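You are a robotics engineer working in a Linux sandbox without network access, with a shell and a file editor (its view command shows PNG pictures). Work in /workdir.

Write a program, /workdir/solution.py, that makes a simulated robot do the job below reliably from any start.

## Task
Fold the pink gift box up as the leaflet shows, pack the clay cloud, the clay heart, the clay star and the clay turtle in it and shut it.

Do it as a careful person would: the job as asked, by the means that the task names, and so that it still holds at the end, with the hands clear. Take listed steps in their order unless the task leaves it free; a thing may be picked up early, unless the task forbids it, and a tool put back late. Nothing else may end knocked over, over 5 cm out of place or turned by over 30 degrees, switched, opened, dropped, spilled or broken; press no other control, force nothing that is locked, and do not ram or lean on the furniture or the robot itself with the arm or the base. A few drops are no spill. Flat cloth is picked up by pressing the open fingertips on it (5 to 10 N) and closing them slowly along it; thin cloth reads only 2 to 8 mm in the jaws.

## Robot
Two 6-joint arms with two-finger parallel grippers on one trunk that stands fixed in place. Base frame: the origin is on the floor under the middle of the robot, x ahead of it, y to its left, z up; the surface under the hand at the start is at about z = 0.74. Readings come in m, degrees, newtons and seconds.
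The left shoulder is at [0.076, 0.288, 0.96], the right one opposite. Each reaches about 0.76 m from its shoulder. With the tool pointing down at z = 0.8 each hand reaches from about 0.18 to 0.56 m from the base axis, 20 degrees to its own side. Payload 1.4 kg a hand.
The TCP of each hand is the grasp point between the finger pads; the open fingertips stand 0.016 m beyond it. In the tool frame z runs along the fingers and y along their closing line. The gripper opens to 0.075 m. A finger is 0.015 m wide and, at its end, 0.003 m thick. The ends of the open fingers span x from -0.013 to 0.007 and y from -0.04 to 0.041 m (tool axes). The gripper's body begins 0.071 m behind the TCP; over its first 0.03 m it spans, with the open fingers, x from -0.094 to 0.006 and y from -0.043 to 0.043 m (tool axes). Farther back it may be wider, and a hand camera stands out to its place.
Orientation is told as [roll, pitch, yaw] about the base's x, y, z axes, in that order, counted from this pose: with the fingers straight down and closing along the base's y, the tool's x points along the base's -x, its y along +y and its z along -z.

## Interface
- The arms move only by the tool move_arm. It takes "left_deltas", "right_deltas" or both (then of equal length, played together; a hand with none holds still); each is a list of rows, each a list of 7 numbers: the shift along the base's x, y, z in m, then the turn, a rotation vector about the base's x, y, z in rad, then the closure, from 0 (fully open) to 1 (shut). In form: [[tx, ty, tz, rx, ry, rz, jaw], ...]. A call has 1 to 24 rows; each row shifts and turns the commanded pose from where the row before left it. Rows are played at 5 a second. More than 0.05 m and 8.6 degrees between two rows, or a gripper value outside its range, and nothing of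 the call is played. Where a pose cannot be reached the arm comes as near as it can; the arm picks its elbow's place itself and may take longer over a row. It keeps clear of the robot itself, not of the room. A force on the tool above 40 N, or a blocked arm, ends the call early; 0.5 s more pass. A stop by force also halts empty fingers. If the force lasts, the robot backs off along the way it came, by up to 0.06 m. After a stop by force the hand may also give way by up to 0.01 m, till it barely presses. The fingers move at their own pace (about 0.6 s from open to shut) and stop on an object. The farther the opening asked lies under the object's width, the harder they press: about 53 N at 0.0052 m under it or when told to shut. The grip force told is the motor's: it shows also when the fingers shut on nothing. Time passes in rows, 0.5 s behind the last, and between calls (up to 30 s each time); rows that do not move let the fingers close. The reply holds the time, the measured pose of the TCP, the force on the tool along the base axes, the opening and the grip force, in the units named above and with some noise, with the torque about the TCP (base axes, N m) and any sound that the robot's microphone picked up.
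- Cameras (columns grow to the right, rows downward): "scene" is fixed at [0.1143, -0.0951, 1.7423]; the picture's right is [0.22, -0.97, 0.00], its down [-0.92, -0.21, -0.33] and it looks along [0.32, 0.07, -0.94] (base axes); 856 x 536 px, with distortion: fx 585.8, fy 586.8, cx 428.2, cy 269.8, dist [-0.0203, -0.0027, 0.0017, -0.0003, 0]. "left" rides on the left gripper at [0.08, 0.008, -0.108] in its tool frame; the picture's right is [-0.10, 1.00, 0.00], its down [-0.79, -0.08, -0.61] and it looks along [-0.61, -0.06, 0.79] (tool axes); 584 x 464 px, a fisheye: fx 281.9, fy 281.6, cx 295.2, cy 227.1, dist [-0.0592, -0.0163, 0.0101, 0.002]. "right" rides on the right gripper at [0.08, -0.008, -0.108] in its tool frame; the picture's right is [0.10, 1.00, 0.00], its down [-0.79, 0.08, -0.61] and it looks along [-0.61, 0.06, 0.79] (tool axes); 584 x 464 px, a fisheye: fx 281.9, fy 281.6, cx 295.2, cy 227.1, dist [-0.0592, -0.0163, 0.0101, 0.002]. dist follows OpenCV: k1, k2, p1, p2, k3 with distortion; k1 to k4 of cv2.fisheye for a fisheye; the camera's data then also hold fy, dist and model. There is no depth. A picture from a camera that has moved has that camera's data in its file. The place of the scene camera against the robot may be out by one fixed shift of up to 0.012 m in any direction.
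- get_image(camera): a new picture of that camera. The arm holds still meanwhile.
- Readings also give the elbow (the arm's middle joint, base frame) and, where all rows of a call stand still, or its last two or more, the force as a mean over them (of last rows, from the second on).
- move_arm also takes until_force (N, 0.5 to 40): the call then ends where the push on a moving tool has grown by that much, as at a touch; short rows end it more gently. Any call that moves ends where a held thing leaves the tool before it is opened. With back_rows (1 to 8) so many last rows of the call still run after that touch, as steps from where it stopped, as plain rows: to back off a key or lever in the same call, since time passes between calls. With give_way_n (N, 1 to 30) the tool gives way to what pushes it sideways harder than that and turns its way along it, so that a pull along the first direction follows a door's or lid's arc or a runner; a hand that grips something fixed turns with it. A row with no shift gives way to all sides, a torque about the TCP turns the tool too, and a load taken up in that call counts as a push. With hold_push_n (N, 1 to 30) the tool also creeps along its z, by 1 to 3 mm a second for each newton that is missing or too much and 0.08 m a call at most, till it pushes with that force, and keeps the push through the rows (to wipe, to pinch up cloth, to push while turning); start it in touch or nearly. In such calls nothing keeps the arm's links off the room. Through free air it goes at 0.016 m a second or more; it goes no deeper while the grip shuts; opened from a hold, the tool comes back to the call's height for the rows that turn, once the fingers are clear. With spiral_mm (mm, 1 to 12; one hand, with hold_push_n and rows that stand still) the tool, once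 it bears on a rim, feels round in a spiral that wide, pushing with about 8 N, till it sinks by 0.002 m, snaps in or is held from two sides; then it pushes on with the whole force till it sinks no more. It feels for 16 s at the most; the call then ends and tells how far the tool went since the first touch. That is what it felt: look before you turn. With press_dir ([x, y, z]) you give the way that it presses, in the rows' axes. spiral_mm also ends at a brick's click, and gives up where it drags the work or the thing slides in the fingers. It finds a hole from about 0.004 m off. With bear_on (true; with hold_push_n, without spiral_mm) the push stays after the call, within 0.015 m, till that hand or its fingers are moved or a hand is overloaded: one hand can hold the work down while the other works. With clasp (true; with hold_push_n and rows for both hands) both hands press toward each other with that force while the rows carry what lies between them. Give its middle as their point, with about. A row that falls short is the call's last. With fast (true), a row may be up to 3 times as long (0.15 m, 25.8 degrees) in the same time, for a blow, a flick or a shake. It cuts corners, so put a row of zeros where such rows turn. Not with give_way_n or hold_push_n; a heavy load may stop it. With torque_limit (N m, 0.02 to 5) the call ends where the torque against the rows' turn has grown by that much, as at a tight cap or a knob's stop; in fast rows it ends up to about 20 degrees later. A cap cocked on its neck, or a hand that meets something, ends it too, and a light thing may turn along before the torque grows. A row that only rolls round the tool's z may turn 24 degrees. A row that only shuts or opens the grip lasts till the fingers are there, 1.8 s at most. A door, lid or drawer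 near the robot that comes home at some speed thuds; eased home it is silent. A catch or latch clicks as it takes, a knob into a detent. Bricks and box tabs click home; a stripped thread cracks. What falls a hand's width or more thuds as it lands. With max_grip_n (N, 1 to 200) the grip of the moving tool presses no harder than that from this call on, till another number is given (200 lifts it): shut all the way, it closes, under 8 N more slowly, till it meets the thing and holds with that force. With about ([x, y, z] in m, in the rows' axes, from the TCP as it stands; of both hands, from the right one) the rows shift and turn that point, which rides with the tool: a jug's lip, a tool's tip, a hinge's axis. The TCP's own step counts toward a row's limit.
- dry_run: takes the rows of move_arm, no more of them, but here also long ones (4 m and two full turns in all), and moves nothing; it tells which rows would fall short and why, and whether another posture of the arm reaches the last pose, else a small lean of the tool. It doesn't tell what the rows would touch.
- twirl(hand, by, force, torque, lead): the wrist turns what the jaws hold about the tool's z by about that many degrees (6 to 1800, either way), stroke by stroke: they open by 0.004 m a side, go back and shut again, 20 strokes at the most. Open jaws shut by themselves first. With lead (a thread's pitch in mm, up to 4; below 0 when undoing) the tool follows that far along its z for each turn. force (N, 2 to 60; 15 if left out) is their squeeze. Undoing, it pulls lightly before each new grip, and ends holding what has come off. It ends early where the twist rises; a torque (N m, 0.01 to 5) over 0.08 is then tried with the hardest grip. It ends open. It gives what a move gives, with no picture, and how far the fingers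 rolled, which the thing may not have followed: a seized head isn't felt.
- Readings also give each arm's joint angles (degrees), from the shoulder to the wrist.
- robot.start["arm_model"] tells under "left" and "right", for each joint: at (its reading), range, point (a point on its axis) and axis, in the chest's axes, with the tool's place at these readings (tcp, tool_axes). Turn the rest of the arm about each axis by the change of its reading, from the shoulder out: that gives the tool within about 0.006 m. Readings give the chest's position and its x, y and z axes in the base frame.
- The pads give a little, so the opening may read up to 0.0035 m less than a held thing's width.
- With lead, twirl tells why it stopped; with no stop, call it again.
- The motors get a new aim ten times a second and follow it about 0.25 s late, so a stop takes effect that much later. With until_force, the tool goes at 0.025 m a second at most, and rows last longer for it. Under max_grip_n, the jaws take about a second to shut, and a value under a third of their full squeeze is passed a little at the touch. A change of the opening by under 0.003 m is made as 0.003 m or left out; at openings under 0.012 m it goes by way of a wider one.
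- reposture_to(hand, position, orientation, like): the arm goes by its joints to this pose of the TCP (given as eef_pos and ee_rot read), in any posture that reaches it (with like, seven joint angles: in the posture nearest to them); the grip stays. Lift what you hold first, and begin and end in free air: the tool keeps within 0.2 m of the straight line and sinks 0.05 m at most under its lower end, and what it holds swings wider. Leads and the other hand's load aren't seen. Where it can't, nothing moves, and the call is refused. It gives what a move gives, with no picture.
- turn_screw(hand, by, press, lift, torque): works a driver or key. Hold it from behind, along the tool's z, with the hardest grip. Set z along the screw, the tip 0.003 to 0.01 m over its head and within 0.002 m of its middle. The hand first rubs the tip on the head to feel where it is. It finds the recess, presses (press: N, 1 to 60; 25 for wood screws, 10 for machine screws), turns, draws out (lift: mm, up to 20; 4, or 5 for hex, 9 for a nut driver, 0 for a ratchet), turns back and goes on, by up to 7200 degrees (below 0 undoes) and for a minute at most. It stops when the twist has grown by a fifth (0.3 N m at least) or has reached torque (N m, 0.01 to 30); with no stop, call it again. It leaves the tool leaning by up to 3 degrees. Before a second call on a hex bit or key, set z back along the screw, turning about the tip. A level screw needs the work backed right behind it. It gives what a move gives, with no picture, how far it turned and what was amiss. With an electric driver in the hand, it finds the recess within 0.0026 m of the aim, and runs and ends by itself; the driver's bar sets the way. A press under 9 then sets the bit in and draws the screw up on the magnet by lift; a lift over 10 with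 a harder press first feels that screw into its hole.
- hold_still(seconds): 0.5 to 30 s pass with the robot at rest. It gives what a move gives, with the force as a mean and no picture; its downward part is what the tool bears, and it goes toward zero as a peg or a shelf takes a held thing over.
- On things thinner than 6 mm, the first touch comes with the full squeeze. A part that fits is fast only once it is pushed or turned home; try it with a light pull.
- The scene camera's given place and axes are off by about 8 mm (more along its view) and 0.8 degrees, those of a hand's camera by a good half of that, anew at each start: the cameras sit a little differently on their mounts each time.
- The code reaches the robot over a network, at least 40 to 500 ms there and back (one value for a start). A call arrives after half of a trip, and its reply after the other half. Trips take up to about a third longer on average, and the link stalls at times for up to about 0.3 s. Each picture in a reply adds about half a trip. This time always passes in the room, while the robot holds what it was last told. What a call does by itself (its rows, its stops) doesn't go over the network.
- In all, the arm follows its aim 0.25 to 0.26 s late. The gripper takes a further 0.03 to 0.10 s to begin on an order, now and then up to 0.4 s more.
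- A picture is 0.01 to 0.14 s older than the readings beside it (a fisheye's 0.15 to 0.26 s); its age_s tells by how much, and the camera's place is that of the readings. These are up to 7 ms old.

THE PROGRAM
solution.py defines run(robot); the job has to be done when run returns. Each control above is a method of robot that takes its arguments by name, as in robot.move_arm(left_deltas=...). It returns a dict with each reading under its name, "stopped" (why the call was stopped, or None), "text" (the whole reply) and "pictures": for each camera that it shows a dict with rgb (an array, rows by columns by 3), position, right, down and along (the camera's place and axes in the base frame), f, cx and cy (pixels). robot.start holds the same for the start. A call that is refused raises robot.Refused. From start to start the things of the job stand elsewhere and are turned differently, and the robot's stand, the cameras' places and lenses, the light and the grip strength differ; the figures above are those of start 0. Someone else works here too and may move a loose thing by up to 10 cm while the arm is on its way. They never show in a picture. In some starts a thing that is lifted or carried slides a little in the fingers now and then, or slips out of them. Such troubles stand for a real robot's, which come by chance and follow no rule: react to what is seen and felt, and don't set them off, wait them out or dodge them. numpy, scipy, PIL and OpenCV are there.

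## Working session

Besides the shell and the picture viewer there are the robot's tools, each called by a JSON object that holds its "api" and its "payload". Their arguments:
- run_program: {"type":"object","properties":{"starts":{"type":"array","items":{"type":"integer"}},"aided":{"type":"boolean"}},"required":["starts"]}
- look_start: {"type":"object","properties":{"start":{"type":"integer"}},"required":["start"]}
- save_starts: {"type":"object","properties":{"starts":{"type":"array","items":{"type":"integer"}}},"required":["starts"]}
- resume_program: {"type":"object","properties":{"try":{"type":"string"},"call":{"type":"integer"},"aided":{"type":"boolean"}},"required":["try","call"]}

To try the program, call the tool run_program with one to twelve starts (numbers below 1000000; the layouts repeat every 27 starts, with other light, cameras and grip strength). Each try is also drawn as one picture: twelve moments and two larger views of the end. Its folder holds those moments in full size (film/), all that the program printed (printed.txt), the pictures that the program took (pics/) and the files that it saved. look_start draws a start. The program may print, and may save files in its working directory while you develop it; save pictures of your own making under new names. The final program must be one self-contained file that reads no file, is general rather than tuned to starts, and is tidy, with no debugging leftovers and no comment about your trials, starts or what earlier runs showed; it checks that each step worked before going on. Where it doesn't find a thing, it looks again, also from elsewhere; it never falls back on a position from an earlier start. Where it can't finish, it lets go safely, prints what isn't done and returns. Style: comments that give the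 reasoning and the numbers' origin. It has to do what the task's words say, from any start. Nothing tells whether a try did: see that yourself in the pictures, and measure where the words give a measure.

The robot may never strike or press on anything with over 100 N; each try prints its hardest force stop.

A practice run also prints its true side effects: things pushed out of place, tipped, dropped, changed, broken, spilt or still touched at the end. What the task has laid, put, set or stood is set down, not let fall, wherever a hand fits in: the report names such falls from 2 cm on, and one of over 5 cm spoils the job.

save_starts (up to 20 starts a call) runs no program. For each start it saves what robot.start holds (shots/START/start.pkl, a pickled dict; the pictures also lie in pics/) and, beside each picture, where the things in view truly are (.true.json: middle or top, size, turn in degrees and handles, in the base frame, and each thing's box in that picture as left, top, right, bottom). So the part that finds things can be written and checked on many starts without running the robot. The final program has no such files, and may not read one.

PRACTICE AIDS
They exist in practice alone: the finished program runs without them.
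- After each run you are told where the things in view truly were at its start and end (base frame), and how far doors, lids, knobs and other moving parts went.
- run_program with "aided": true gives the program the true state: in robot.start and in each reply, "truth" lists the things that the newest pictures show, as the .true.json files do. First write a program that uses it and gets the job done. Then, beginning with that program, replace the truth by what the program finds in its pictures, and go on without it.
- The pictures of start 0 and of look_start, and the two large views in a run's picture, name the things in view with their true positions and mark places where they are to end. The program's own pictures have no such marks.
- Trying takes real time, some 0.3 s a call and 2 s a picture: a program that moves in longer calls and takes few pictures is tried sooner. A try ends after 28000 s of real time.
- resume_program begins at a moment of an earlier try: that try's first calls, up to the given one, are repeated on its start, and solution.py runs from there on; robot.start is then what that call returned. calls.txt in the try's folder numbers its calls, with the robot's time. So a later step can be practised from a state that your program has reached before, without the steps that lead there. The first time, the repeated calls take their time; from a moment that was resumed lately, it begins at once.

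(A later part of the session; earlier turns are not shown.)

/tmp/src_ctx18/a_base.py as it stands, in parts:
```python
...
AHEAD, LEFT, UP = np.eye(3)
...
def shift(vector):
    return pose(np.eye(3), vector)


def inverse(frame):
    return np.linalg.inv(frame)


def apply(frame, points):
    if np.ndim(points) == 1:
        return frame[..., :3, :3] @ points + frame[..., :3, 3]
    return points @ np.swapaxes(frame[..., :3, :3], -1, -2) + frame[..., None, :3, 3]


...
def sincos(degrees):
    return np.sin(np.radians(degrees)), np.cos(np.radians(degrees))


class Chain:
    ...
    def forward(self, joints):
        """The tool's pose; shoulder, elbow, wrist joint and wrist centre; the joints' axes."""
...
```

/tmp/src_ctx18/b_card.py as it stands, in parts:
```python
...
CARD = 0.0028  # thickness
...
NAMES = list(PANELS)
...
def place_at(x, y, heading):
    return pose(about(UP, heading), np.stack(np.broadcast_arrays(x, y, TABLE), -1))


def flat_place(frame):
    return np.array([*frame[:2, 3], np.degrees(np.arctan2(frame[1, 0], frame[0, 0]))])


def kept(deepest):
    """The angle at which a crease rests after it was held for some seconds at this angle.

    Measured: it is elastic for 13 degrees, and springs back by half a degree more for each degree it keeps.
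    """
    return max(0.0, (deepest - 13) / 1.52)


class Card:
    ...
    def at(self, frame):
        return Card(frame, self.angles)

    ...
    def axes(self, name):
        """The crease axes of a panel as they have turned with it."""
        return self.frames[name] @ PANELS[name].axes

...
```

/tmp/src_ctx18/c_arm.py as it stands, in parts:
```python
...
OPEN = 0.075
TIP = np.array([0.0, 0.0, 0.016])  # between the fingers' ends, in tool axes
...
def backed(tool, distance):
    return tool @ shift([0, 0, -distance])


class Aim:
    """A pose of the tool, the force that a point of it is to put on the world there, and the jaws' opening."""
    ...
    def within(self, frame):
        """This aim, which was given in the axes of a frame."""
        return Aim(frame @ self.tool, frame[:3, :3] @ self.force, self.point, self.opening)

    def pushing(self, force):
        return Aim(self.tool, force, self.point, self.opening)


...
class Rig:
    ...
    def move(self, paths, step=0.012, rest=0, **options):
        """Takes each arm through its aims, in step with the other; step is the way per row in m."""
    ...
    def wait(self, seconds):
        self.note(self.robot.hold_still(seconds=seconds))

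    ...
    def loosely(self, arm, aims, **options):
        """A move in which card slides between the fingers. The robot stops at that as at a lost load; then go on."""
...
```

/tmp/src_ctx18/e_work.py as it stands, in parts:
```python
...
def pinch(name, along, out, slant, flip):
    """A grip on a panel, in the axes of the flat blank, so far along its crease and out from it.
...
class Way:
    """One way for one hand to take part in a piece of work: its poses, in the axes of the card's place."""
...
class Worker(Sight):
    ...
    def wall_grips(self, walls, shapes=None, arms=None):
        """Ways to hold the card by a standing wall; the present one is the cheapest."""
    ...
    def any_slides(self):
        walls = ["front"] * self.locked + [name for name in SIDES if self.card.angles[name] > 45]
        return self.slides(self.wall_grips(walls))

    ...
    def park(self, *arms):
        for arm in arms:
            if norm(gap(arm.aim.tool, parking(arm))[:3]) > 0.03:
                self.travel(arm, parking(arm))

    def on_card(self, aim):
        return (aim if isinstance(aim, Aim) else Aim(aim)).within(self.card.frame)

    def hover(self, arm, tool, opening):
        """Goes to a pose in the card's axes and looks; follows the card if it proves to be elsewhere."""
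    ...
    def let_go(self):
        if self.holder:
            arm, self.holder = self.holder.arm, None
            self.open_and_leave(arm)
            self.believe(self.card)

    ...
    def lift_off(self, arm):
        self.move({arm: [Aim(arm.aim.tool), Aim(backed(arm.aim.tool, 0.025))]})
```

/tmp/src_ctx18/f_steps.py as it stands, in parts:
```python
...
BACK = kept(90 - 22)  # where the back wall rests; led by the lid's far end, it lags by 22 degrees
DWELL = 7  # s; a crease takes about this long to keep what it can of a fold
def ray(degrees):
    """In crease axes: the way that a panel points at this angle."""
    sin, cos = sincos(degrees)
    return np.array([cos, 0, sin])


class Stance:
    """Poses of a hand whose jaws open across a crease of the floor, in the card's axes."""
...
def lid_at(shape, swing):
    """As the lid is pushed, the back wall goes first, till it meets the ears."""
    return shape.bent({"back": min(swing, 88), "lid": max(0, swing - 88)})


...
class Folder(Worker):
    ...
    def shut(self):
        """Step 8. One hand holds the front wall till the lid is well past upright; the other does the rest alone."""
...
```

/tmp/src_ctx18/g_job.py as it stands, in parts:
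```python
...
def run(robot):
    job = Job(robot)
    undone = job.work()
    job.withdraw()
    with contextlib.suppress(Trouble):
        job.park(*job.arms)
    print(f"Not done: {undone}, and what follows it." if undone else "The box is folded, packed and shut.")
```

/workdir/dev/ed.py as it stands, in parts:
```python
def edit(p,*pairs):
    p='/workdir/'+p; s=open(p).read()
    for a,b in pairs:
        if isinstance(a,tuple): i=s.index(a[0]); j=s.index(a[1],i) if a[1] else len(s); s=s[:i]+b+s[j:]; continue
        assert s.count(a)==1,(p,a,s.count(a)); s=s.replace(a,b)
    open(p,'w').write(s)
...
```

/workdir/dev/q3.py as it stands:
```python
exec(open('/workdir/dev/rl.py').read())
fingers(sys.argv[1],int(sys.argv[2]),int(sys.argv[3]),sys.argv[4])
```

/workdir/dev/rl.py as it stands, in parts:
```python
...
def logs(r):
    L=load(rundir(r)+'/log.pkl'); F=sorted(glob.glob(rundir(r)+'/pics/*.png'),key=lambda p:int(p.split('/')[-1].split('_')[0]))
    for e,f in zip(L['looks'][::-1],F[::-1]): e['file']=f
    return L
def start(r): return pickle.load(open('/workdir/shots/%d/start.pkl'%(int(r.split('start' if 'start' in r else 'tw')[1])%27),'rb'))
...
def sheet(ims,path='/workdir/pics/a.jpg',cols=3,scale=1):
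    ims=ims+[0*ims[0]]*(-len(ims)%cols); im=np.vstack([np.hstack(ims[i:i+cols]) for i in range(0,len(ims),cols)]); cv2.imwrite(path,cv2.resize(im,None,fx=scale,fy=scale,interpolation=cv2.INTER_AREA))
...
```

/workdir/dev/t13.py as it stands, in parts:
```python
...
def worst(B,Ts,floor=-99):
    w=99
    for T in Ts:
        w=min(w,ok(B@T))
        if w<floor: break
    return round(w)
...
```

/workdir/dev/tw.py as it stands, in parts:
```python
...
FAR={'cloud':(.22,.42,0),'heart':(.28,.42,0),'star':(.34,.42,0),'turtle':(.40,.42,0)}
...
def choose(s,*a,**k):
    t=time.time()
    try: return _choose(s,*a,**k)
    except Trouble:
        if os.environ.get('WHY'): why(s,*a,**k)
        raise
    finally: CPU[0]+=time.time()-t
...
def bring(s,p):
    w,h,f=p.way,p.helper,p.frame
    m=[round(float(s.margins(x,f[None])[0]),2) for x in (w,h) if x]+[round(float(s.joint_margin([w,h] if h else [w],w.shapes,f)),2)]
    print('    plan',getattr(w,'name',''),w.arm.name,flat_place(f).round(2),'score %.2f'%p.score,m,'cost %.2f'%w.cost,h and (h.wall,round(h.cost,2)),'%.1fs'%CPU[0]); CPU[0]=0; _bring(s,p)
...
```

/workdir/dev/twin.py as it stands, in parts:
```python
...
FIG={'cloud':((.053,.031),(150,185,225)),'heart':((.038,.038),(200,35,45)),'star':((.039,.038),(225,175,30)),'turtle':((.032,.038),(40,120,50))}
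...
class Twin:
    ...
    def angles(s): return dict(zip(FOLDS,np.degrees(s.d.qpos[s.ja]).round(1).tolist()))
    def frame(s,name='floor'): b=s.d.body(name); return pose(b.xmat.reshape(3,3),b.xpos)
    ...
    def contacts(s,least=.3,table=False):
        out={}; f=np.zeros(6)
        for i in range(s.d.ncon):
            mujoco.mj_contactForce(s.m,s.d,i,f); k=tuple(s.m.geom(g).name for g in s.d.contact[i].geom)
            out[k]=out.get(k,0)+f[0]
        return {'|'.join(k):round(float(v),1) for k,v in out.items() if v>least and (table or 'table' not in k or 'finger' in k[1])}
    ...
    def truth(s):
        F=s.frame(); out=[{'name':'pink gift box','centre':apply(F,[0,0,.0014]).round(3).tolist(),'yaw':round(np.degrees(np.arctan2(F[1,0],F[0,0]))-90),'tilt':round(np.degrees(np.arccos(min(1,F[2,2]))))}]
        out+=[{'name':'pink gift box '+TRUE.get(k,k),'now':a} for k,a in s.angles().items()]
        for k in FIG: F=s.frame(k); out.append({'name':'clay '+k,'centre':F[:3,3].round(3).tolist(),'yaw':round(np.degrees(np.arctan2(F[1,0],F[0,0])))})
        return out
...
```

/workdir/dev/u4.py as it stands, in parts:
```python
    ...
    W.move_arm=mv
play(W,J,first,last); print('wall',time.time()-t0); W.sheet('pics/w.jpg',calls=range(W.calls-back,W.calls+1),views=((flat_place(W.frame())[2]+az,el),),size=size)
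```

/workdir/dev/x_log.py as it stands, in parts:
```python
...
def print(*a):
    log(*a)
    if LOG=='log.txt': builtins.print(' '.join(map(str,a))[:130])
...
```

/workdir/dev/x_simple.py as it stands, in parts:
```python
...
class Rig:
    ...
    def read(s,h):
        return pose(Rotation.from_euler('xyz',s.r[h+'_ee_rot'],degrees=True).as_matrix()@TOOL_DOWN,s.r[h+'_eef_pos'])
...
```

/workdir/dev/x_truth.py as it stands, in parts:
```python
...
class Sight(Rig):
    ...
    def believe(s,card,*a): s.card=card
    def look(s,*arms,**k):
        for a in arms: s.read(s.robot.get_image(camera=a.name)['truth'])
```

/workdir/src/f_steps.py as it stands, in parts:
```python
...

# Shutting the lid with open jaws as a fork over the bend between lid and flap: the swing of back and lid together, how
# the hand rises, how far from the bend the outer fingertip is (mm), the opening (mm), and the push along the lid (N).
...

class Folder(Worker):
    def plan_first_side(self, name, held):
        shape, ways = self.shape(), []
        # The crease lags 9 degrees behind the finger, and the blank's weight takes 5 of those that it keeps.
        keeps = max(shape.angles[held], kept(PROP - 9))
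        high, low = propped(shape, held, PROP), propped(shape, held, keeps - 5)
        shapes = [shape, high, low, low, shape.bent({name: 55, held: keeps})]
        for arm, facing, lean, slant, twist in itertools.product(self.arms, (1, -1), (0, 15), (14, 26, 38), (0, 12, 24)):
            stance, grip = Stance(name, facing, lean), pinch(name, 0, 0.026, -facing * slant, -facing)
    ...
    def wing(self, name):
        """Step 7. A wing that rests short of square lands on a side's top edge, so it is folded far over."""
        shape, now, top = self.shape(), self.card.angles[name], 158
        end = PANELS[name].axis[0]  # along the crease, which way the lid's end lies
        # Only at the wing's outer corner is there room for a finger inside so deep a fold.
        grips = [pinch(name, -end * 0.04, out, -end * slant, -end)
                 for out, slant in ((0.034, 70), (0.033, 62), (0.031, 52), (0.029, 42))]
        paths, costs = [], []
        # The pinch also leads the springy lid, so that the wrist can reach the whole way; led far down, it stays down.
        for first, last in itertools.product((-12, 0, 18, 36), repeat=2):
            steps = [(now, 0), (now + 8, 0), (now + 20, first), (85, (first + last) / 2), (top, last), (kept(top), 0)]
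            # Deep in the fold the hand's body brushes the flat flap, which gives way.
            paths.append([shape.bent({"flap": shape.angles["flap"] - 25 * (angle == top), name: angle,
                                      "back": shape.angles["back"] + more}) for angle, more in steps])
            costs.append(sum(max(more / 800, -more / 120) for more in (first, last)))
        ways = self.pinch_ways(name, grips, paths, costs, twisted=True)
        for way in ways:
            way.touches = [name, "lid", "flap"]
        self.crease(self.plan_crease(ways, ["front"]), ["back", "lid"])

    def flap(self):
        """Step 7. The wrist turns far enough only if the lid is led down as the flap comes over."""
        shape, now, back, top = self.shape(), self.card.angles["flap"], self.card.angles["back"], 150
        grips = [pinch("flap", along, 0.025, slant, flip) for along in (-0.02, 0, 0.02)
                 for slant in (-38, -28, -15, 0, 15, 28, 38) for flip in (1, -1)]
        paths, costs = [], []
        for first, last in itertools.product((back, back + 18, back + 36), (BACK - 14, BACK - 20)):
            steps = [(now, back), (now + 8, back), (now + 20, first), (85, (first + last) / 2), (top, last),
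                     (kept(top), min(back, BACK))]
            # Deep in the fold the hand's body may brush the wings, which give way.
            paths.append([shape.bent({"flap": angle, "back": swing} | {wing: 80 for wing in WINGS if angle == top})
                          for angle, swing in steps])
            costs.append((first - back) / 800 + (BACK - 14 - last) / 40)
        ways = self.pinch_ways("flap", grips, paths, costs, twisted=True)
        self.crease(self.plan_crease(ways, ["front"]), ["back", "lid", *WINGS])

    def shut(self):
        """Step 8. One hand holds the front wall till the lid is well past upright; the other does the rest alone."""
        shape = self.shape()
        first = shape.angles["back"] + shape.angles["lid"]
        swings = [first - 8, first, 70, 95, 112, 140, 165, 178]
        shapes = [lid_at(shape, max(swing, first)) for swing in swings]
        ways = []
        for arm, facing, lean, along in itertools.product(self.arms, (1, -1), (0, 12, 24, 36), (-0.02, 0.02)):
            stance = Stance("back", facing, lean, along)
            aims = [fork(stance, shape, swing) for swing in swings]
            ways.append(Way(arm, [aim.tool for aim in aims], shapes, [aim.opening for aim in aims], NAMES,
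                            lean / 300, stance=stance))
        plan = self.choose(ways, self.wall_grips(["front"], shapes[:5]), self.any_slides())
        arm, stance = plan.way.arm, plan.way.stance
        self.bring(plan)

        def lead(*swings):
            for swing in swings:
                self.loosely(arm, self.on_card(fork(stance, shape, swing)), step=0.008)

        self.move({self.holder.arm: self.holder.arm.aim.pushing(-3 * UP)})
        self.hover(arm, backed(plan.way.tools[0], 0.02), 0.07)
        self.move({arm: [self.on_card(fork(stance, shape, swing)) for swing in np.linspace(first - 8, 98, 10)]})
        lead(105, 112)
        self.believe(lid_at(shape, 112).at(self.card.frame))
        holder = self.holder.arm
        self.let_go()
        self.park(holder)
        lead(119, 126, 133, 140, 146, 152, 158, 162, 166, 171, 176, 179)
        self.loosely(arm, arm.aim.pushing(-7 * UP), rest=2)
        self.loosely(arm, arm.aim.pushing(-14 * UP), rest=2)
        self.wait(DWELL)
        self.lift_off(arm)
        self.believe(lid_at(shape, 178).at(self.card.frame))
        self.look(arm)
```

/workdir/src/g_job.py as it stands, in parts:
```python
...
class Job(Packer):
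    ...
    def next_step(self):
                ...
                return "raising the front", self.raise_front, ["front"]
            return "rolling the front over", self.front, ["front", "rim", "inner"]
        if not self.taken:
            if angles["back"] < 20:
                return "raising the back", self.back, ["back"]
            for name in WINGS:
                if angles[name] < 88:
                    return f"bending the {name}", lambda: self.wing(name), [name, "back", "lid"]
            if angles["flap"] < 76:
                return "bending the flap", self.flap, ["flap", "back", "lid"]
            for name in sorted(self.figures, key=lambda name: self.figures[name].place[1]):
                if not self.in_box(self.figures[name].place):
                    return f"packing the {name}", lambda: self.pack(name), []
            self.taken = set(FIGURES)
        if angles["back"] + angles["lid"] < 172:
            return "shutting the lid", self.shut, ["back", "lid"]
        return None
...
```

```bash
cd /workdir; cat dev/tw.py | cut -c1-300 | head -45; cat > dev/u7.py <<'E'
exec(open('/workdir/dev/tw.py').read())
for flap,lid,wing in [(89,52,93),(75,52,93),(65,52,93),(55,52,93),(89,80,93),(89,70,93),(89,52,85),(89,52,75)]:
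    ang={'front':90,'rim':89,'inner':91,'left side':(90,89),'right side':(90,89),'left front ear':(90,84),'right front ear':(90,84),'left back ear':(90,90),'right back ear':(90,90),'back':(89.5,51),'lid':(90.5,lid),'flap':(90,flap),'left wing':(max(90,wing),wing),'right wing':(max(90,wing),wing)}
    W=Twin(20,box=place_at(.43,0,75),angles=ang,figs=FAR,err=0); W.run(3); a=W.angles()
    print(flap,lid,wing,'->',a['back'],a['lid'],a['flap'],W.contacts(.2))
E
python dev/u7.py
```

```text
import time,sys,traceback
exec(open('/workdir/dev/twin.py').read())
for _f in ('src/c_arm.py','dev/x_truth.py','src/e_work.py','src/f_steps.py'): exec(compile(open('/workdir/'+_f).read(),_f,'exec'))
np.set_printoptions(suppress=True,linewidth=200,precision=3)
FAR={'cloud':(.22,.42,0),'heart':(.28,.42,0),'star':(.34,.42,0),'turtle':(.40,.42,0)}
def short(k): return ''.join(w[0] for w in k.split()) if ' ' in k else k
_choose=Worker.choose; CPU=[0]
def choose(s,*a,**k):
    t=time.time()
    try: return _choose(s,*a,**k)
    except Trouble:
        if os.environ.get('WHY'): why(s,*a,**k)
        raise
    finally: CPU[0]+=time.time()-t
Worker.choose=choose
_bring=Worker.bring
def bring(s,p):
    w,h,f=p.way,p.helper,p.frame
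    m=[round(float(s.margins(x,f[None])[0]),2) for x in (w,h) if x]+[round(float(s.joint_margin([w,h] if h else [w],w.shapes,f)),2)]
    print('    plan',getattr(w,'name',''),w.arm.name,flat_place(f).round(2),'score %.2f'%p.score,m,'cost %.2f'%w.cost,h and (h.wall,round(h.cost,2)),'%.1fs'%CPU[0]); CPU[0]=0; _bring(s,p)
Worker.bring=bring
def state(W): return ' '.join('%s=%.0f'%(short(k),a) for k,a in W.angles().items() if abs(a)>3)
def steps(J):
    other=lambda: min(SIDES,key=J.card.angles.get)
    ears=lambda: J.ears([k for k in FOLDS if 'ear' in k and J.card.angles[k]<60])
    return [('side1',J.first_side),('side2',lambda:J.side(other()))]+[('ear',ears)]*4+[('raise',J.raise_front),('front',J.front),('back',J.back)]+[(short(n),lambda n=n,t=t:J.lid_flap(n,t)) for n,t in (('left wing',143),('right wing',143),('flap',150))]+[('shut',J.shut)]
def play(W,J,first=0,last=99):
    for k,f in steps(J)[first:last+1]:
        c=W.calls
        try: f()
        except Exception as e: print(k,'FAILED',repr(e) if isinstance(e,Trouble) else traceback.format_exc()[-400:],[(f.name,f.lineno) for f in traceback.extract_tb(e.__traceback__)[2:]],state(W),W.contacts()); return False
        finally: print('%-6s %d-%d t=%.0f'%(k,c,W.calls,W.d.time),flat_place(W.frame()),state(W),W.hits or ''); W.hits={}
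    return True

def why(s,ways,helps=(),slides=()):
    places,here=places_around(s.card.frame); steps=np.min([flood(np.zeros(places.shape[:3],bool),here)]+[x[1] for x in slides],0)
    P=places[steps<np.inf]; F=place_at(*P.T); room=s.card_margin([x for w in ways[:1]+ways[-1:] for x in w.shapes],F)
    print('  why: nodes',len(P),'room',(room>0).sum(),'headings',P[:,2].min(),P[:,2].max())
    for L,tag in ((ways,'way'),(helps,'help')):
        rows=[]
        for i,w in enumerate(L):
            m=np.minimum(room,s.margins(w,F,False)); b=m.argmax(); rows.append((i,w.arm.name,round(float(s.own_margin(w)),2),round(float(m[b]),2),P[b].round(2),round(float(s.joint_margin([w],w.shapes,F[b])),2)))
        for r in sorted(rows,key=lambda r:-min(r[2],r[3],r[5]))[:5]+sorted(rows,key=lambda r:-r[3])[:2]: print('   ',tag,*r)
89 52 93 -> 50.9 52.7 88.9 {}
75 52 93 -> 87.5 86.5 91.7 {'inner|flap': 1.4, 'left wing|left back ear': 0.8, 'right wing|right back ear': 0.8}
65 52 93 -> 87.8 90.3 88.7 {'front|left front ear': 0.2, 'front|right front ear': 0.2, 'inner|flap': 2.4, 'inner|left front ear': 0.7, 'inner|right front ear': 0.7, 'left wing|left back ear': 1.5, 'right wing|right back ear': 1.5}
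55 52 93 -> 87.8 91.1 87.7 {'front|left front ear': 0.3, 'front|right front ear': 0.3, 'inner|flap': 3.7, 'inner|left front ear': 1.3, 'inner|right front ear': 1.3, 'left wing|left back ear': 2.1, 'right wing|right back ear': 2.1}
89 80 93 -> 87.4 87.1 91.9 {'inner|flap': 0.2, 'left wing|left back ear': 1.9, 'right wing|right back ear': 1.9}
89 70 93 -> 83.1 65.6 88.5 {'left wing|left back ear': 2.1, 'right wing|right back ear': 2.1}
89 52 85 -> 51.0 52.7 88.7 {}
89 52 75 -> 87.5 87.2 91.9 {'rim|left front ear': 0.3, 'rim|right front ear': 0.3, 'inner|flap': 0.3, 'left side|left wing': 1.2, 'left wing|left back ear': 0.4, 'right side|right wing': 1.2, 'right wing|right back ear': 0.4}
```

```bash
cd /workdir; python dev/q3.py 063_start20 646 688 left | cut -c1-170; echo; python dev/q3.py 063_start13 742 782 right | cut -c1-170
```

```text
646 shut (120, 18, 166) (180, 18, 130) aim (5, 18, 203) (66, 18, 168) F [-2.1  0.  -0.3] [-2.2  6.6  0.2] op 70.0 g 0.1
647 shut (0, 19, 202) (60, 19, 166) aim (5, 18, 203) (66, 18, 168) F [-2.1  0.  -0.3] [-1.5  4.6 -0.3] op 70.0 g 0.5
649 loosely (2, 20, 185) (55, 20, 158) aim (5, 18, 188) (53, 18, 163) F [-1.6  0.  -2.5] [-2.  -3.3 -2.2] op 58.8 g 0.8
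651 loosely (11, 21, 161) (45, 21, 146) aim (7, 18, 172) (40, 18, 157) F [-0.5  0.  -4.5] [-1.1 -3.7 -2.7] op 36.8 g 5.3
653 open_and_leave (11, 21, 161) (45, 21, 146) aim (7, 18, 172) (40, 18, 157) F [-0.5  0.  -4.5] [-1.6 -0.8 -3.4] op 36.8 g 4.3
654 jaws (11, 21, 161) (45, 21, 146) aim (7, 18, 172) (40, 18, 157) F [-0.5  0.  -4.5] [-1.5 -1.5 -3.5] op 36.8 g 3.6
655 open_and_leave (11, 21, 161) (45, 21, 146) aim (7, 18, 172) (40, 18, 157) F [-0.5  0.  -4.5] [-0.8  0.5 -3.6] op 36.8 g 3.4
656 travel (11, 21, 161) (45, 22, 146) aim (7, 18, 172) (40, 18, 157) F [-0.5  0.  -4.5] [-1.1 -0.5 -4.6] op 36.8 g 3.5
657 loosely (-1, 21, 152) (34, 21, 142) aim (-7, 18, 162) (28, 18, 152) F [-0.1  0.  -4.3] [-1.8 -1.3 -1.9] op 36.4 g 2.1
659 loosely (-12, 21, 143) (24, 21, 137) aim (-21, 18, 151) (16, 18, 144) F [ 0.3 -0.  -4.1] [-2.9 -4.9 -1.1] op 36.4 g 2.3
661 loosely (-22, 22, 132) (14, 22, 130) aim (-32, 18, 138) (7, 18, 136) F [ 0.6 -0.  -3.9] [-3.  -3.4 -0.9] op 36.4 g 3.4
663 loosely (-32, 22, 118) (5, 22, 121) aim (-42, 18, 124) (-3, 18, 126) F [ 0.9 -0.  -3.6] [-2.6 -3.5 -1.1] op 37.2 g 3.1
665 loosely (-41, 22, 105) (-2, 22, 112) aim (-50, 19, 110) (-10, 18, 117) F [ 1.  -0.  -3.4] [-3.5 -5.3 -0.5] op 39.2 g 3.0
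667 loosely (-48, 21, 90) (-7, 21, 101) aim (-56, 18, 96) (-15, 18, 107) F [ 1.1 -0.  -3.1] [-3.8 -3.8 -1.2] op 42.4 g 1.7
669 loosely (-52, 22, 75) (-13, 21, 91) aim (-61, 18, 80) (-20, 18, 96) F [ 1.2 -0.  -2.9] [-3.3 -3.9 -1.2] op 42.8 g 1.7
671 loosely (-53, 22, 68) (-15, 22, 86) aim (-64, 18, 72) (-24, 18, 89) F [ 1.3 -0.  -2.7] [-5.6 -5.6 -0.1] op 42.8 g 1.9
673 loosely (-56, 22, 60) (-18, 21, 80) aim (-67, 18, 63) (-28, 18, 82) F [ 1.4 -0.  -2.6] [-4.9 -5.5 -0.2] op 42.8 g 2.1
675 loosely (-57, 21, 70) (-15, 20, 85) aim (-77, 18, 62) (-33, 18, 73) F [ 0.1 -0.  -2.3] [ 4.   4.2 -6.6] op 44.4 g 9.8
677 loosely (-83, 20, 66) (-31, 20, 60) aim (-87, 19, 69) (-37, 18, 63) F [-0.2  0.  -2.2] [ 1.9  3.6 -0.4] op 51.6 g 0.4
679 loosely (-75, 23, 58) (-24, 21, 53) aim (-79, 21, 62) (-29, 19, 57) F [-0.   0.  -2.2] [-1.1 -1.9 -2.1] op 51.6 g 0.0
681 loosely (-75, 24, 54) (-23, 22, 49) aim (-79, 21, 62) (-29, 19, 57) F [ 0.  0. -7.] [ 0.5 -0.6 -6.6] op 51.6 g 0.0
683 loosely (-76, 24, 53) (-24, 22, 48) aim (-80, 21, 62) (-30, 19, 57) F [  0.   0. -14.] [  1.2   2.3 -14.4] op 51.6 g 0.0
685 wait (-76, 24, 53) (-24, 22, 48) aim (-80, 21, 62) (-30, 19, 57) F [  0.   0. -14.] [  1.1   1.9 -13.4] op 51.6 g 0.0
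687 lift_off (-75, 25, 82) (-24, 23, 77) aim (-77, 26, 87) (-27, 24, 81) F [0. 0. 0.] [-0.1 -0.1  2. ] op 51.6 g 0.1
688 wait (-76, 25, 82) (-24, 23, 77) aim (-77, 26, 87) (-27, 24, 81) F [0. 0. 0.] [-0.1  0.3  0.9] op 51.6 g 0.1

742 shut (111, -16, 169) (171, -15, 134) aim (2, -17, 203) (62, -15, 168) F [-2.1 -0.1 -0.3] [-1.4 -2.1  0.1] op 69.9 g 0.3
743 shut (-4, -18, 201) (55, -16, 165) aim (2, -17, 203) (62, -15, 168) F [-2.1 -0.1 -0.3] [-1.4 -0.2 -0.4] op 69.9 g 0.2
745 loosely (-1, -19, 183) (44, -18, 159) aim (2, -17, 188) (49, -15, 163) F [-1.6 -0.1 -2.5] [-0.6  0.6 -1.6] op 51.0 g 0.5
747 loosely (5, -19, 167) (37, -18, 153) aim (4, -16, 172) (36, -15, 157) F [-0.5 -0.  -4.5] [-0.5 -1.  -4. ] op 35.7 g 1.0
749 open_and_leave (5, -19, 167) (38, -19, 152) aim (5, -17, 172) (37, -16, 157) F [-0.5 -0.  -4.5] [-0.3 -1.3 -3.8] op 35.7 g 0.8
750 jaws (5, -19, 167) (38, -19, 152) aim (5, -17, 172) (37, -16, 157) F [-0.5 -0.  -4.5] [-0.2 -0.7 -4.8] op 35.7 g 1.0
751 open_and_leave (5, -19, 167) (38, -18, 152) aim (5, -17, 172) (37, -16, 157) F [-0.5 -0.  -4.5] [-0.5 -1.3 -3.7] op 35.7 g 1.4
752 travel (5, -19, 166) (38, -18, 152) aim (5, -17, 172) (37, -16, 157) F [-0.5 -0.  -4.5] [ 1.  -0.8 -4.4] op 35.7 g 1.7
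753 loosely (-8, -19, 158) (26, -18, 147) aim (-10, -17, 162) (25, -16, 152) F [-0.1 -0.  -4.3] [-0.7  0.8 -2.9] op 35.7 g 1.6
755 loosely (-21, -20, 147) (15, -19, 141) aim (-23, -18, 151) (14, -16, 144) F [ 0.3  0.  -4.1] [-0.4  3.7 -1.7] op 35.7 g 1.2
757 loosely (-30, -20, 134) (7, -18, 132) aim (-35, -18, 138) (3, -17, 136) F [ 0.6  0.  -3.9] [-0.9  4.1 -2.6] op 36.9 g 1.8
759 loosely (-38, -20, 121) (0, -18, 123) aim (-44, -18, 124) (-5, -16, 126) F [ 0.9  0.  -3.6] [-1.9  3.5 -1.6] op 37.5 g 2.2
761 loosely (-45, -20, 107) (-6, -19, 114) aim (-53, -18, 110) (-12, -17, 117) F [ 1.   0.  -3.4] [-2.3  2.9 -1.1] op 40.5 g 1.9
763 loosely (-52, -20, 92) (-12, -19, 103) aim (-59, -18, 96) (-19, -17, 107) F [ 1.1  0.  -3.1] [-2.3  4.2 -1. ] op 41.1 g 1.4
765 loosely (-54, -21, 77) (-14, -19, 94) aim (-64, -19, 80) (-23, -17, 96) F [ 1.2  0.  -2.9] [-2.3  4.3 -1.9] op 44.4 g 1.2
767 loosely (-59, -21, 69) (-19, -20, 87) aim (-67, -19, 72) (-27, -17, 89) F [ 1.3  0.  -2.7] [-3.1  3.8 -1.5] op 43.5 g 1.5
769 loosely (-60, -21, 62) (-22, -20, 82) aim (-69, -19, 63) (-31, -18, 82) F [ 1.4  0.  -2.6] [-3.6  3.5 -1.6] op 42.9 g 2.0
771 loosely (-57, -21, 71) (-15, -20, 86) aim (-80, -19, 62) (-37, -18, 73) F [ 0.1  0.  -2.3] [ 3.8 -3.9 -6.5] op 44.4 g 10.0
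773 loosely (-61, -21, 92) (-11, -19, 94) aim (-91, -20, 69) (-41, -18, 63) F [-0.2 -0.  -2.2] [  2.4  -1.4 -15.3] op 50.4 g 19.0
775 loosely (-66, -21, 87) (-13, -19, 88) aim (-91, -20, 62) (-42, -18, 57) F [-0.  -0.  -2.2] [  1.4   2.  -16.4] op 52.5 g 16.7
777 loosely (-67, -22, 83) (-14, -19, 84) aim (-91, -20, 62) (-42, -18, 57) F [ 0.  0. -7.] [  1.3   1.  -18. ] op 53.1 g 22.4
779 loosely (-61, -22, 71) (-7, -20, 74) aim (-91, -20, 62) (-42, -18, 57) F [  0.   0. -14.] [  3.2  -0.8 -23.2] op 54.3 g 27.0
781 wait (-63, -23, 71) (-9, -20, 74) aim (-94, -20, 62) (-44, -18, 57) F [  0.   0. -14.] [  2.8   0.1 -23.1] op 54.0 g 27.3
```

```bash
cd /workdir; cat > /tmp/v.py <<'E'
exec(open('/workdir/dev/rl.py').read())
ims=[]
for r,ns in (('063_start13',(770,776,785)),('063_start0',(734,740,747))):
    for e in logs(r)['looks']:
        if e['n'] in ns:
            im=cv2.imread(e['file'])
            if e['cam']=='scene': im=im[170:402,330:622]
            ims.append(cv2.resize(im,(584,464),interpolation=cv2.INTER_CUBIC))
sheet(ims)
E
python /tmp/v.py
```

```text
(no output)
```

View /workdir/pics/a.jpg

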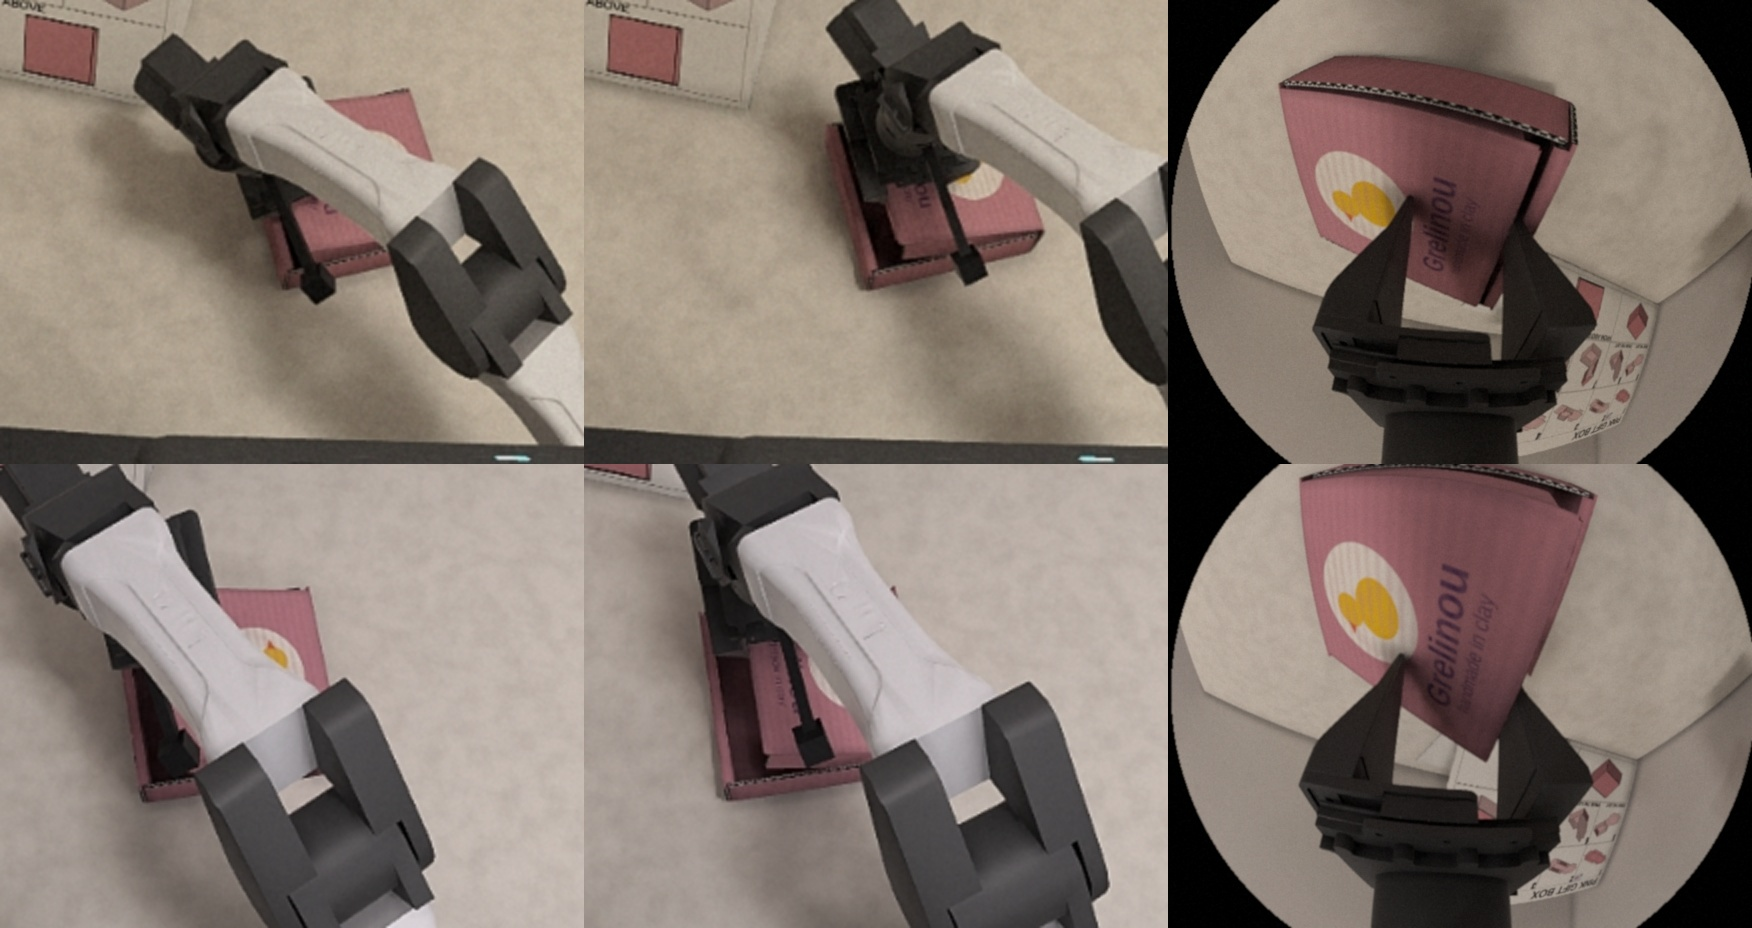

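```bash
cd /workdir
cat dev/ed.py; cat dev/x_truth.py | cut -c1-200; cat > /tmp/e.py <<'E'
exec(open('/workdir/dev/ed.py').read())
edit(F,(('# Shutting the lid with open jaws as a fork','class Folder(Worker):'),'''# The lid is shut with the jaws as a fork over the bend between lid and flap. One fingertip bears on the lid, and the
# other finger's pad lies flat on the flap, which is thus bent by just 180 degrees less the hand's slant to the lid.
SLANT = 60
ALONE = 116  # from this swing of back and lid together, the table's friction can hold the box


def fork(stance, shape, swing, out, opening, slant=SLANT):
    """The fingertip on the lid is so far from the bend. Early on, the finger's pad carries the lid's end."""
    rise = max(swing, ALONE) - slant
    lid = inverse(stance.axes) @ lid_at(shape, swing).axes("lid")
    place = apply(lid, np.array([0.1535, 0, -CARD / 2])) - out * ray(max(swing, rise))
    # Either crease takes 0.26 N m at most, 0.12 m from the fork. A push along the lid turns that force downward.
    force = np.interp(swing, [shape.angles["back"], 88, 100], [0, 1.5, 2.2])
    push = np.interp(swing, [ALONE - 8, ALONE, 140, 180], [0, 4, 1.8, 0])
    return stance.aim(place, rise, -1, force * lid[:3, 2] - push * lid[:3, 0], opening)


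class Folder(Worker):'''),
(('''        """Step 7. The wrist turns far enough only if''','''        grips = [pinch("flap", along, 0.025'''),'''        """Step 7. The flap is left well short of square, as only its spring against the inner wall holds the lid."""
        shape, now, back, top = self.shape(), self.card.angles["flap"], self.card.angles["back"], 180 - SLANT
        grips = [pinch("flap", along, 0.025'''),
('''itertools.product((back, back + 18, back + 36), (BACK - 14, BACK - 20)):''','''itertools.product((back, back + 18, back + 36), (BACK - 7, BACK - 14)):'''),
('''(85, (first + last) / 2), (top, last),
                     (kept(top), min(back, BACK))]''','''(70, (first + last) / 2), (top, last),
                     (kept(top), min(back, BACK))]'''),
('''(BACK - 14 - last) / 40)''','''(BACK - 7 - last) / 60)'''),
)
s=open(F).read(); i=s.index('    def shut(self):')
s=s[:i]+'''    def shut(self):
        """Step 8. One hand holds the front wall till the lid is well past upright; the other does the rest alone."""
        shape = self.shape()
        first = shape.angles["back"] + shape.angles["lid"]
        # At 169 degrees the flap is 14 mm inside the box, and the finger on it is just over the rim.
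        inside = 169

        def open_fork(stance, swing):
            return fork(stance, shape, swing, np.interp(swing, [70, 100], [0.038, 0.05]), OPEN)

        swings = [first - 8, first, 70, 95, ALONE, 140, inside, 180]
        shapes = [lid_at(shape, max(swing, first)) for swing in swings]
        ways = []
        for arm, facing, lean, along in itertools.product(self.arms, (1, -1), (0, 12, 24, 36), (-0.02, 0.02)):
            stance = Stance("back", facing, lean, along)
            aims = [*(open_fork(stance, swing) for swing in swings[:5]),
                    *(fork(stance, shape, swing, 0.05, 0.046) for swing in swings[5:7]),
                    fork(stance, shape, 180, 0.05, OPEN, 94)]
            ways.append(Way(arm, [aim.tool for aim in aims], shapes, [aim.opening for aim in aims], NAMES,
                            lean / 300, stance=stance))
        plan = self.choose(ways, self.wall_grips(["front"], shapes[:5]), self.any_slides())
        arm, stance = plan.way.arm, plan.way.stance
        self.bring(plan)
        holder = self.holder.arm
        self.move({holder: holder.aim.pushing(-3 * UP)})
        self.hover(arm, backed(plan.way.tools[0], 0.02), OPEN)
        self.move({arm: [self.on_card(open_fork(stance, swing)) for swing in np.linspace(first - 8, ALONE - 8, 12)]},
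                  max_grip_n=10)
        self.loosely(arm, self.on_card(fork(stance, shape, ALONE, 0.05, 0.046)), step=0.004)
        arm.wanted_opening = 0.038
        self.loosely(arm, arm.aim, rest=4)
        self.believe(lid_at(shape, ALONE).at(self.card.frame))
        self.let_go()
        self.park(holder)
        for swing in np.linspace(ALONE, inside, 7)[1:]:
            # With the pad flat on the flap, the opening tells how deep the bend is in the fork.
            opening = arm.opening
            out = (opening - 0.75 * CARD) / sincos(SLANT)[0]
            aim = self.on_card(fork(stance, shape, swing, out, opening))
            self.loosely(arm, Aim(aim.tool, aim.force, aim.point), step=0.008)
        # The jaws open ahead of the hand's turn, which lifts the one finger over the rim; else they would cant.
        self.loosely(arm, [self.on_card(fork(stance, shape, inside + lower, out, min(OPEN, opening + wider), slant))
                           for lower, wider, slant in ((0, 0.004, SLANT), (0, 0.011, 68), (1, 0.02, 82), (3, 0.03, 90))],
                     step=0.004)
        down = self.on_card(fork(stance, shape, 180, out, OPEN, 94))
        self.loosely(arm, [down, down.pushing(-12 * UP)], step=0.006, rest=2)
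        self.wait(DWELL)
        self.lift_off(arm)
        self.believe(lid_at(shape, 178).at(self.card.frame))
        self.look(arm)
'''
open(F,'w').write(s)
edit(G,('angles["flap"] < 76','angles["flap"] < 55'))
E
python /tmp/e.py; cat > dev/u8.py <<'E'
# u8.py x y dir [key=value]: shut in the twin
exec(open('/workdir/dev/tw.py').read())
x,y,a=map(float,sys.argv[1:4]); kw=dict(err=.7,seed=0)|{k:float(v) for k,v in (t.split('=') for t in sys.argv[4:])}; kw['seed']=int(kw['seed'])
verbose=kw.pop('v',0); flap=kw.pop('flap',70); wing=kw.pop('wing',93); back=kw.pop('back',29); lid=kw.pop('lid',0); off=np.array([kw.pop('dx',0),kw.pop('dy',0),kw.pop('dz',0)])/1e3
ang={'front':90,'rim':89,'inner':91,'left side':(90,89),'right side':(90,89),'left front ear':(90,84),'right front ear':(90,84),'left back ear':(90,90),'right back ear':(90,90),'back':back,'lid':lid,'flap':flap,'left wing':wing,'right wing':wing}
B=place_at(x,y,a); figs={k:(*apply(B,[u,v,0])[:2],a) for k,(u,v) in zip(FIG,[(.03,.03),(.03,-.03),(-.03,.03),(-.03,-.03)])}
W=Twin(20,box=B,angles=ang,figs=figs,**kw); W.d.qpos[[W.m.body(k).jntadr[0]*0+W.m.jnt_qposadr[W.m.body(k).jntadr[0]]+2 for k in FIG]]+=.003; W.run(.5); W.start['truth']=W.truth(); J=Folder(W); J.locked=True; J.taken=set(FIG)
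_m=W.move_arm; worst=dict(flap=0,tilt=0)
def mv(**k):
    r=_m(**k); A=W.angles(); t=np.degrees(np.arccos(min(1,W.frame()[2,2]))); worst['flap']=max(worst['flap'],A['flap']); worst['tilt']=round(max(worst['tilt'],t))
    h=next(iter(k))[:-7]; T=inverse(W.frame())@W.ch[h].forward(W.d.qpos[W.qa[h]])[0]; o=W.opening(h)
    if verbose and A['back']>60: print(W.calls,'b %.0f l %.0f f %.0f'%(A['back'],A['lid'],A['flap']),((flat_place(W.frame())-[x,y,a])*[1e3,1e3,1]).round(),'t%.0f'%t,sorted([tuple((apply(T,TIP+[0,s*o/2,0])*1e3).round().astype(int)[::2].tolist()) for s in (1,-1)]),'op %.0f'%(o*1e3),{c.replace('left ','l').replace('right ','r'):v for c,v in W.contacts(.6).items() if not any(f in c for f in FIG)})
    return r
W.move_arm=mv
_oc=J.on_card; J.on_card=lambda aim: _oc(aim).within(shift(J.card.frame[:3,:3]@off)) if sys._getframe(1).f_code.co_name in('shut','<listcomp>') else _oc(aim)
try: J.shut(); W.run(2)
except Trouble as e: print('TROUBLE',e)
A=W.angles(); print(' '.join(sys.argv[1:]),'->',A['back'],A['lid'],A['flap'],worst,((flat_place(W.frame())-flat_place(J.card.frame))*[1e3,1e3,1]).round(),W.hits or '')
if verbose: W.sheet('pics/w.jpg',calls=range(W.calls-17,W.calls+1),views=((flat_place(W.frame())[2]+90,5),),size=.4)
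E
cat dev/two.sh; time dev/two.sh "python dev/u8.py .44 .06 75 v=1 fmu=.9" "python dev/u8.py .44 -.06 -69 v=1 fmu=.55"
```

```text
def edit(p,*pairs):
    p='/workdir/'+p; s=open(p).read()
    for a,b in pairs:
        if isinstance(a,tuple): i=s.index(a[0]); j=s.index(a[1],i) if a[1] else len(s); s=s[:i]+b+s[j:]; continue
        assert s.count(a)==1,(p,a,s.count(a)); s=s.replace(a,b)
    open(p,'w').write(s)
A,B,C,D,E,F,G=['src/%s.py'%n for n in ('a_base','b_card','c_arm','d_sight','e_work','f_steps','g_job')]


class Figure:
    def __init__(s,place,radius=.022,yaw=0): s.place,s.radius,s.yaw=np.array(place,float),radius,yaw
TRUE_={'front wall':'front','wall top':'rim','inner wall':'inner','back wall':'back','lid flap':'flap','left lid wing':'left wing','right lid wing':'right wing'}
LEAF={0:(.60,.06,.58,.5),1:(.54,.1,.65,.5),2:(.64,.16,.66,.56),3:(.65,-.21,1.05,-.21),4:(.45,.22,.53,.6),5:(.59,.22,.66,.6),6:(.61,-.01,.69,.42),7:(.65,.16,.66,.56),8:(.65,.14,.66,.54),9:(.59,.12,.6,.
class Sight(Rig):
    def __init__(s,robot):
        super().__init__(robot); s.card=None; s.figures={}; s.taken=set(); s.holder=None; s.wall=.46; s.read(robot.start['truth'])
        a,b=np.array(LEAF[getattr(robot,'layout',19)]).reshape(2,2); d=unit(b-a); n=np.array([d[1],-d[0]])
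        s.leaflet=((a+b)/2+n*.05,np.array([d,n]),np.array([norm(b-a)/2+.015,.065]))
    def from_leaflet(s,points):
        c,A,h=s.leaflet; return norm(np.maximum(np.abs((points[...,:2]-c)@A.T)-h,0))
    def from_room(s,p): return np.minimum(np.maximum(s.from_leaflet(p),p[...,2]-TABLE-.29),s.wall-p[...,1])
    def read(s,T):
        ang=dict(s.card.angles) if s.card else {}; F=s.card.frame if s.card else None
        for t in T:
            n=t['name']
            if n=='pink gift box' and t['tilt']<4: F=pose(about(UP,t['yaw']+90),[t['centre'][0],t['centre'][1],0.74])
            elif n.startswith('clay'): s.figures[n[5:]]=Figure(t['centre'],.022,t['yaw'])
            elif 'now' in t: ang[TRUE_.get(n[14:],n[14:])]=t['now']
        s.card=Card(F,ang)
    def believe(s,card,*a): s.card=card
    def look(s,*arms,**k):
        for a in arms: s.read(s.robot.get_image(camera=a.name)['truth'])
#!/bin/bash
# runs two commands at once
cd /workdir; (timeout 560 bash -c "$1" > /tmp/a.txt 2>&1 & timeout 560 bash -c "$2" > /tmp/b.txt 2>&1; wait); cat /tmp/a.txt; echo -----; cat /tmp/b.txt
Traceback (most recent call last):
  File "/workdir/dev/u8.py", line 2, in <module>
    exec(open('/workdir/dev/tw.py').read())
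    ~~~~^^^^^^^^^^^^^^^^^^^^^^^^^^^^^^^^^^^
  File "<string>", line 3, in <module>
  File "src/f_steps.py", line 96
    class Folder(Worker):class Folder(Worker):
                         ^^^^^
SyntaxError: invalid syntax
-----
Traceback (most recent call last):
  File "/workdir/dev/u8.py", line 2, in <module>
    exec(open('/workdir/dev/tw.py').read())
    ~~~~^^^^^^^^^^^^^^^^^^^^^^^^^^^^^^^^^^^
  File "<string>", line 3, in <module>
  File "src/f_steps.py", line 96
    class Folder(Worker):class Folder(Worker):
                         ^^^^^
SyntaxError: invalid syntax
real	0m1.042s
user	0m1.406s
sys	0m0.226s
```

```bash
cd /workdir; sed -i 's/class Folder(Worker):class Folder(Worker):/class Folder(Worker):/; s/        grips = \[pinch("flap", along, 0.025        grips = \[pinch("flap", along, 0.025/        grips = [pinch("flap", along, 0.025/' src/f_steps.py; time dev/two.sh "python dev/u8.py .44 .06 75 v=1 fmu=.9" "python dev/u8.py .44 -.06 -69 v=1 fmu=.55"
```

```text
WARNING: Nan, Inf or huge value in QACC at DOF 36. The simulation is unstable. Time = 13.3280.

    plan  right [  0.38   0.06 -55.  ] score -0.18 [0.89, 0.4, 0.29] cost 0.04 ('front', 0.15) 2.6s
TROUBLE the left hand has no hold of the card
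.44 .06 75 v=1 fmu=.9 -> -0.3 -11.5 -39.5 {'flap': 70.0, 'tilt': 13} [ 68.  25. 130.] {'left body|lid': (7, 1.1), 'left body|flap': (7, 3.4), 'inner|star': (7, 3.2), 'inner|turtle': (7, 8.7), 'front|star': (7, 8.3), 'front|turtle': (7, 14.6)}
-----
WARNING: Nan, Inf or huge value in QACC at DOF 36. The simulation is unstable. Time = 10.3780.

    plan  right [  0.42  -0.06 -69.  ] score 0.04 [0.71, 0.4, 0.29] cost 0.04 ('front', 0.15) 3.1s
TROUBLE the left hand has no hold of the card
.44 -.06 -69 v=1 fmu=.55 -> -1.8 22.4 35.7 {'flap': 70.0, 'tilt': 2} [ 13. -31.   0.] {'inner|star': (6, 10.0), 'inner|turtle': (6, 10.8), 'front|star': (6, 25.3)}
real	0m7.240s
user	0m13.846s
sys	0m0.241s
```

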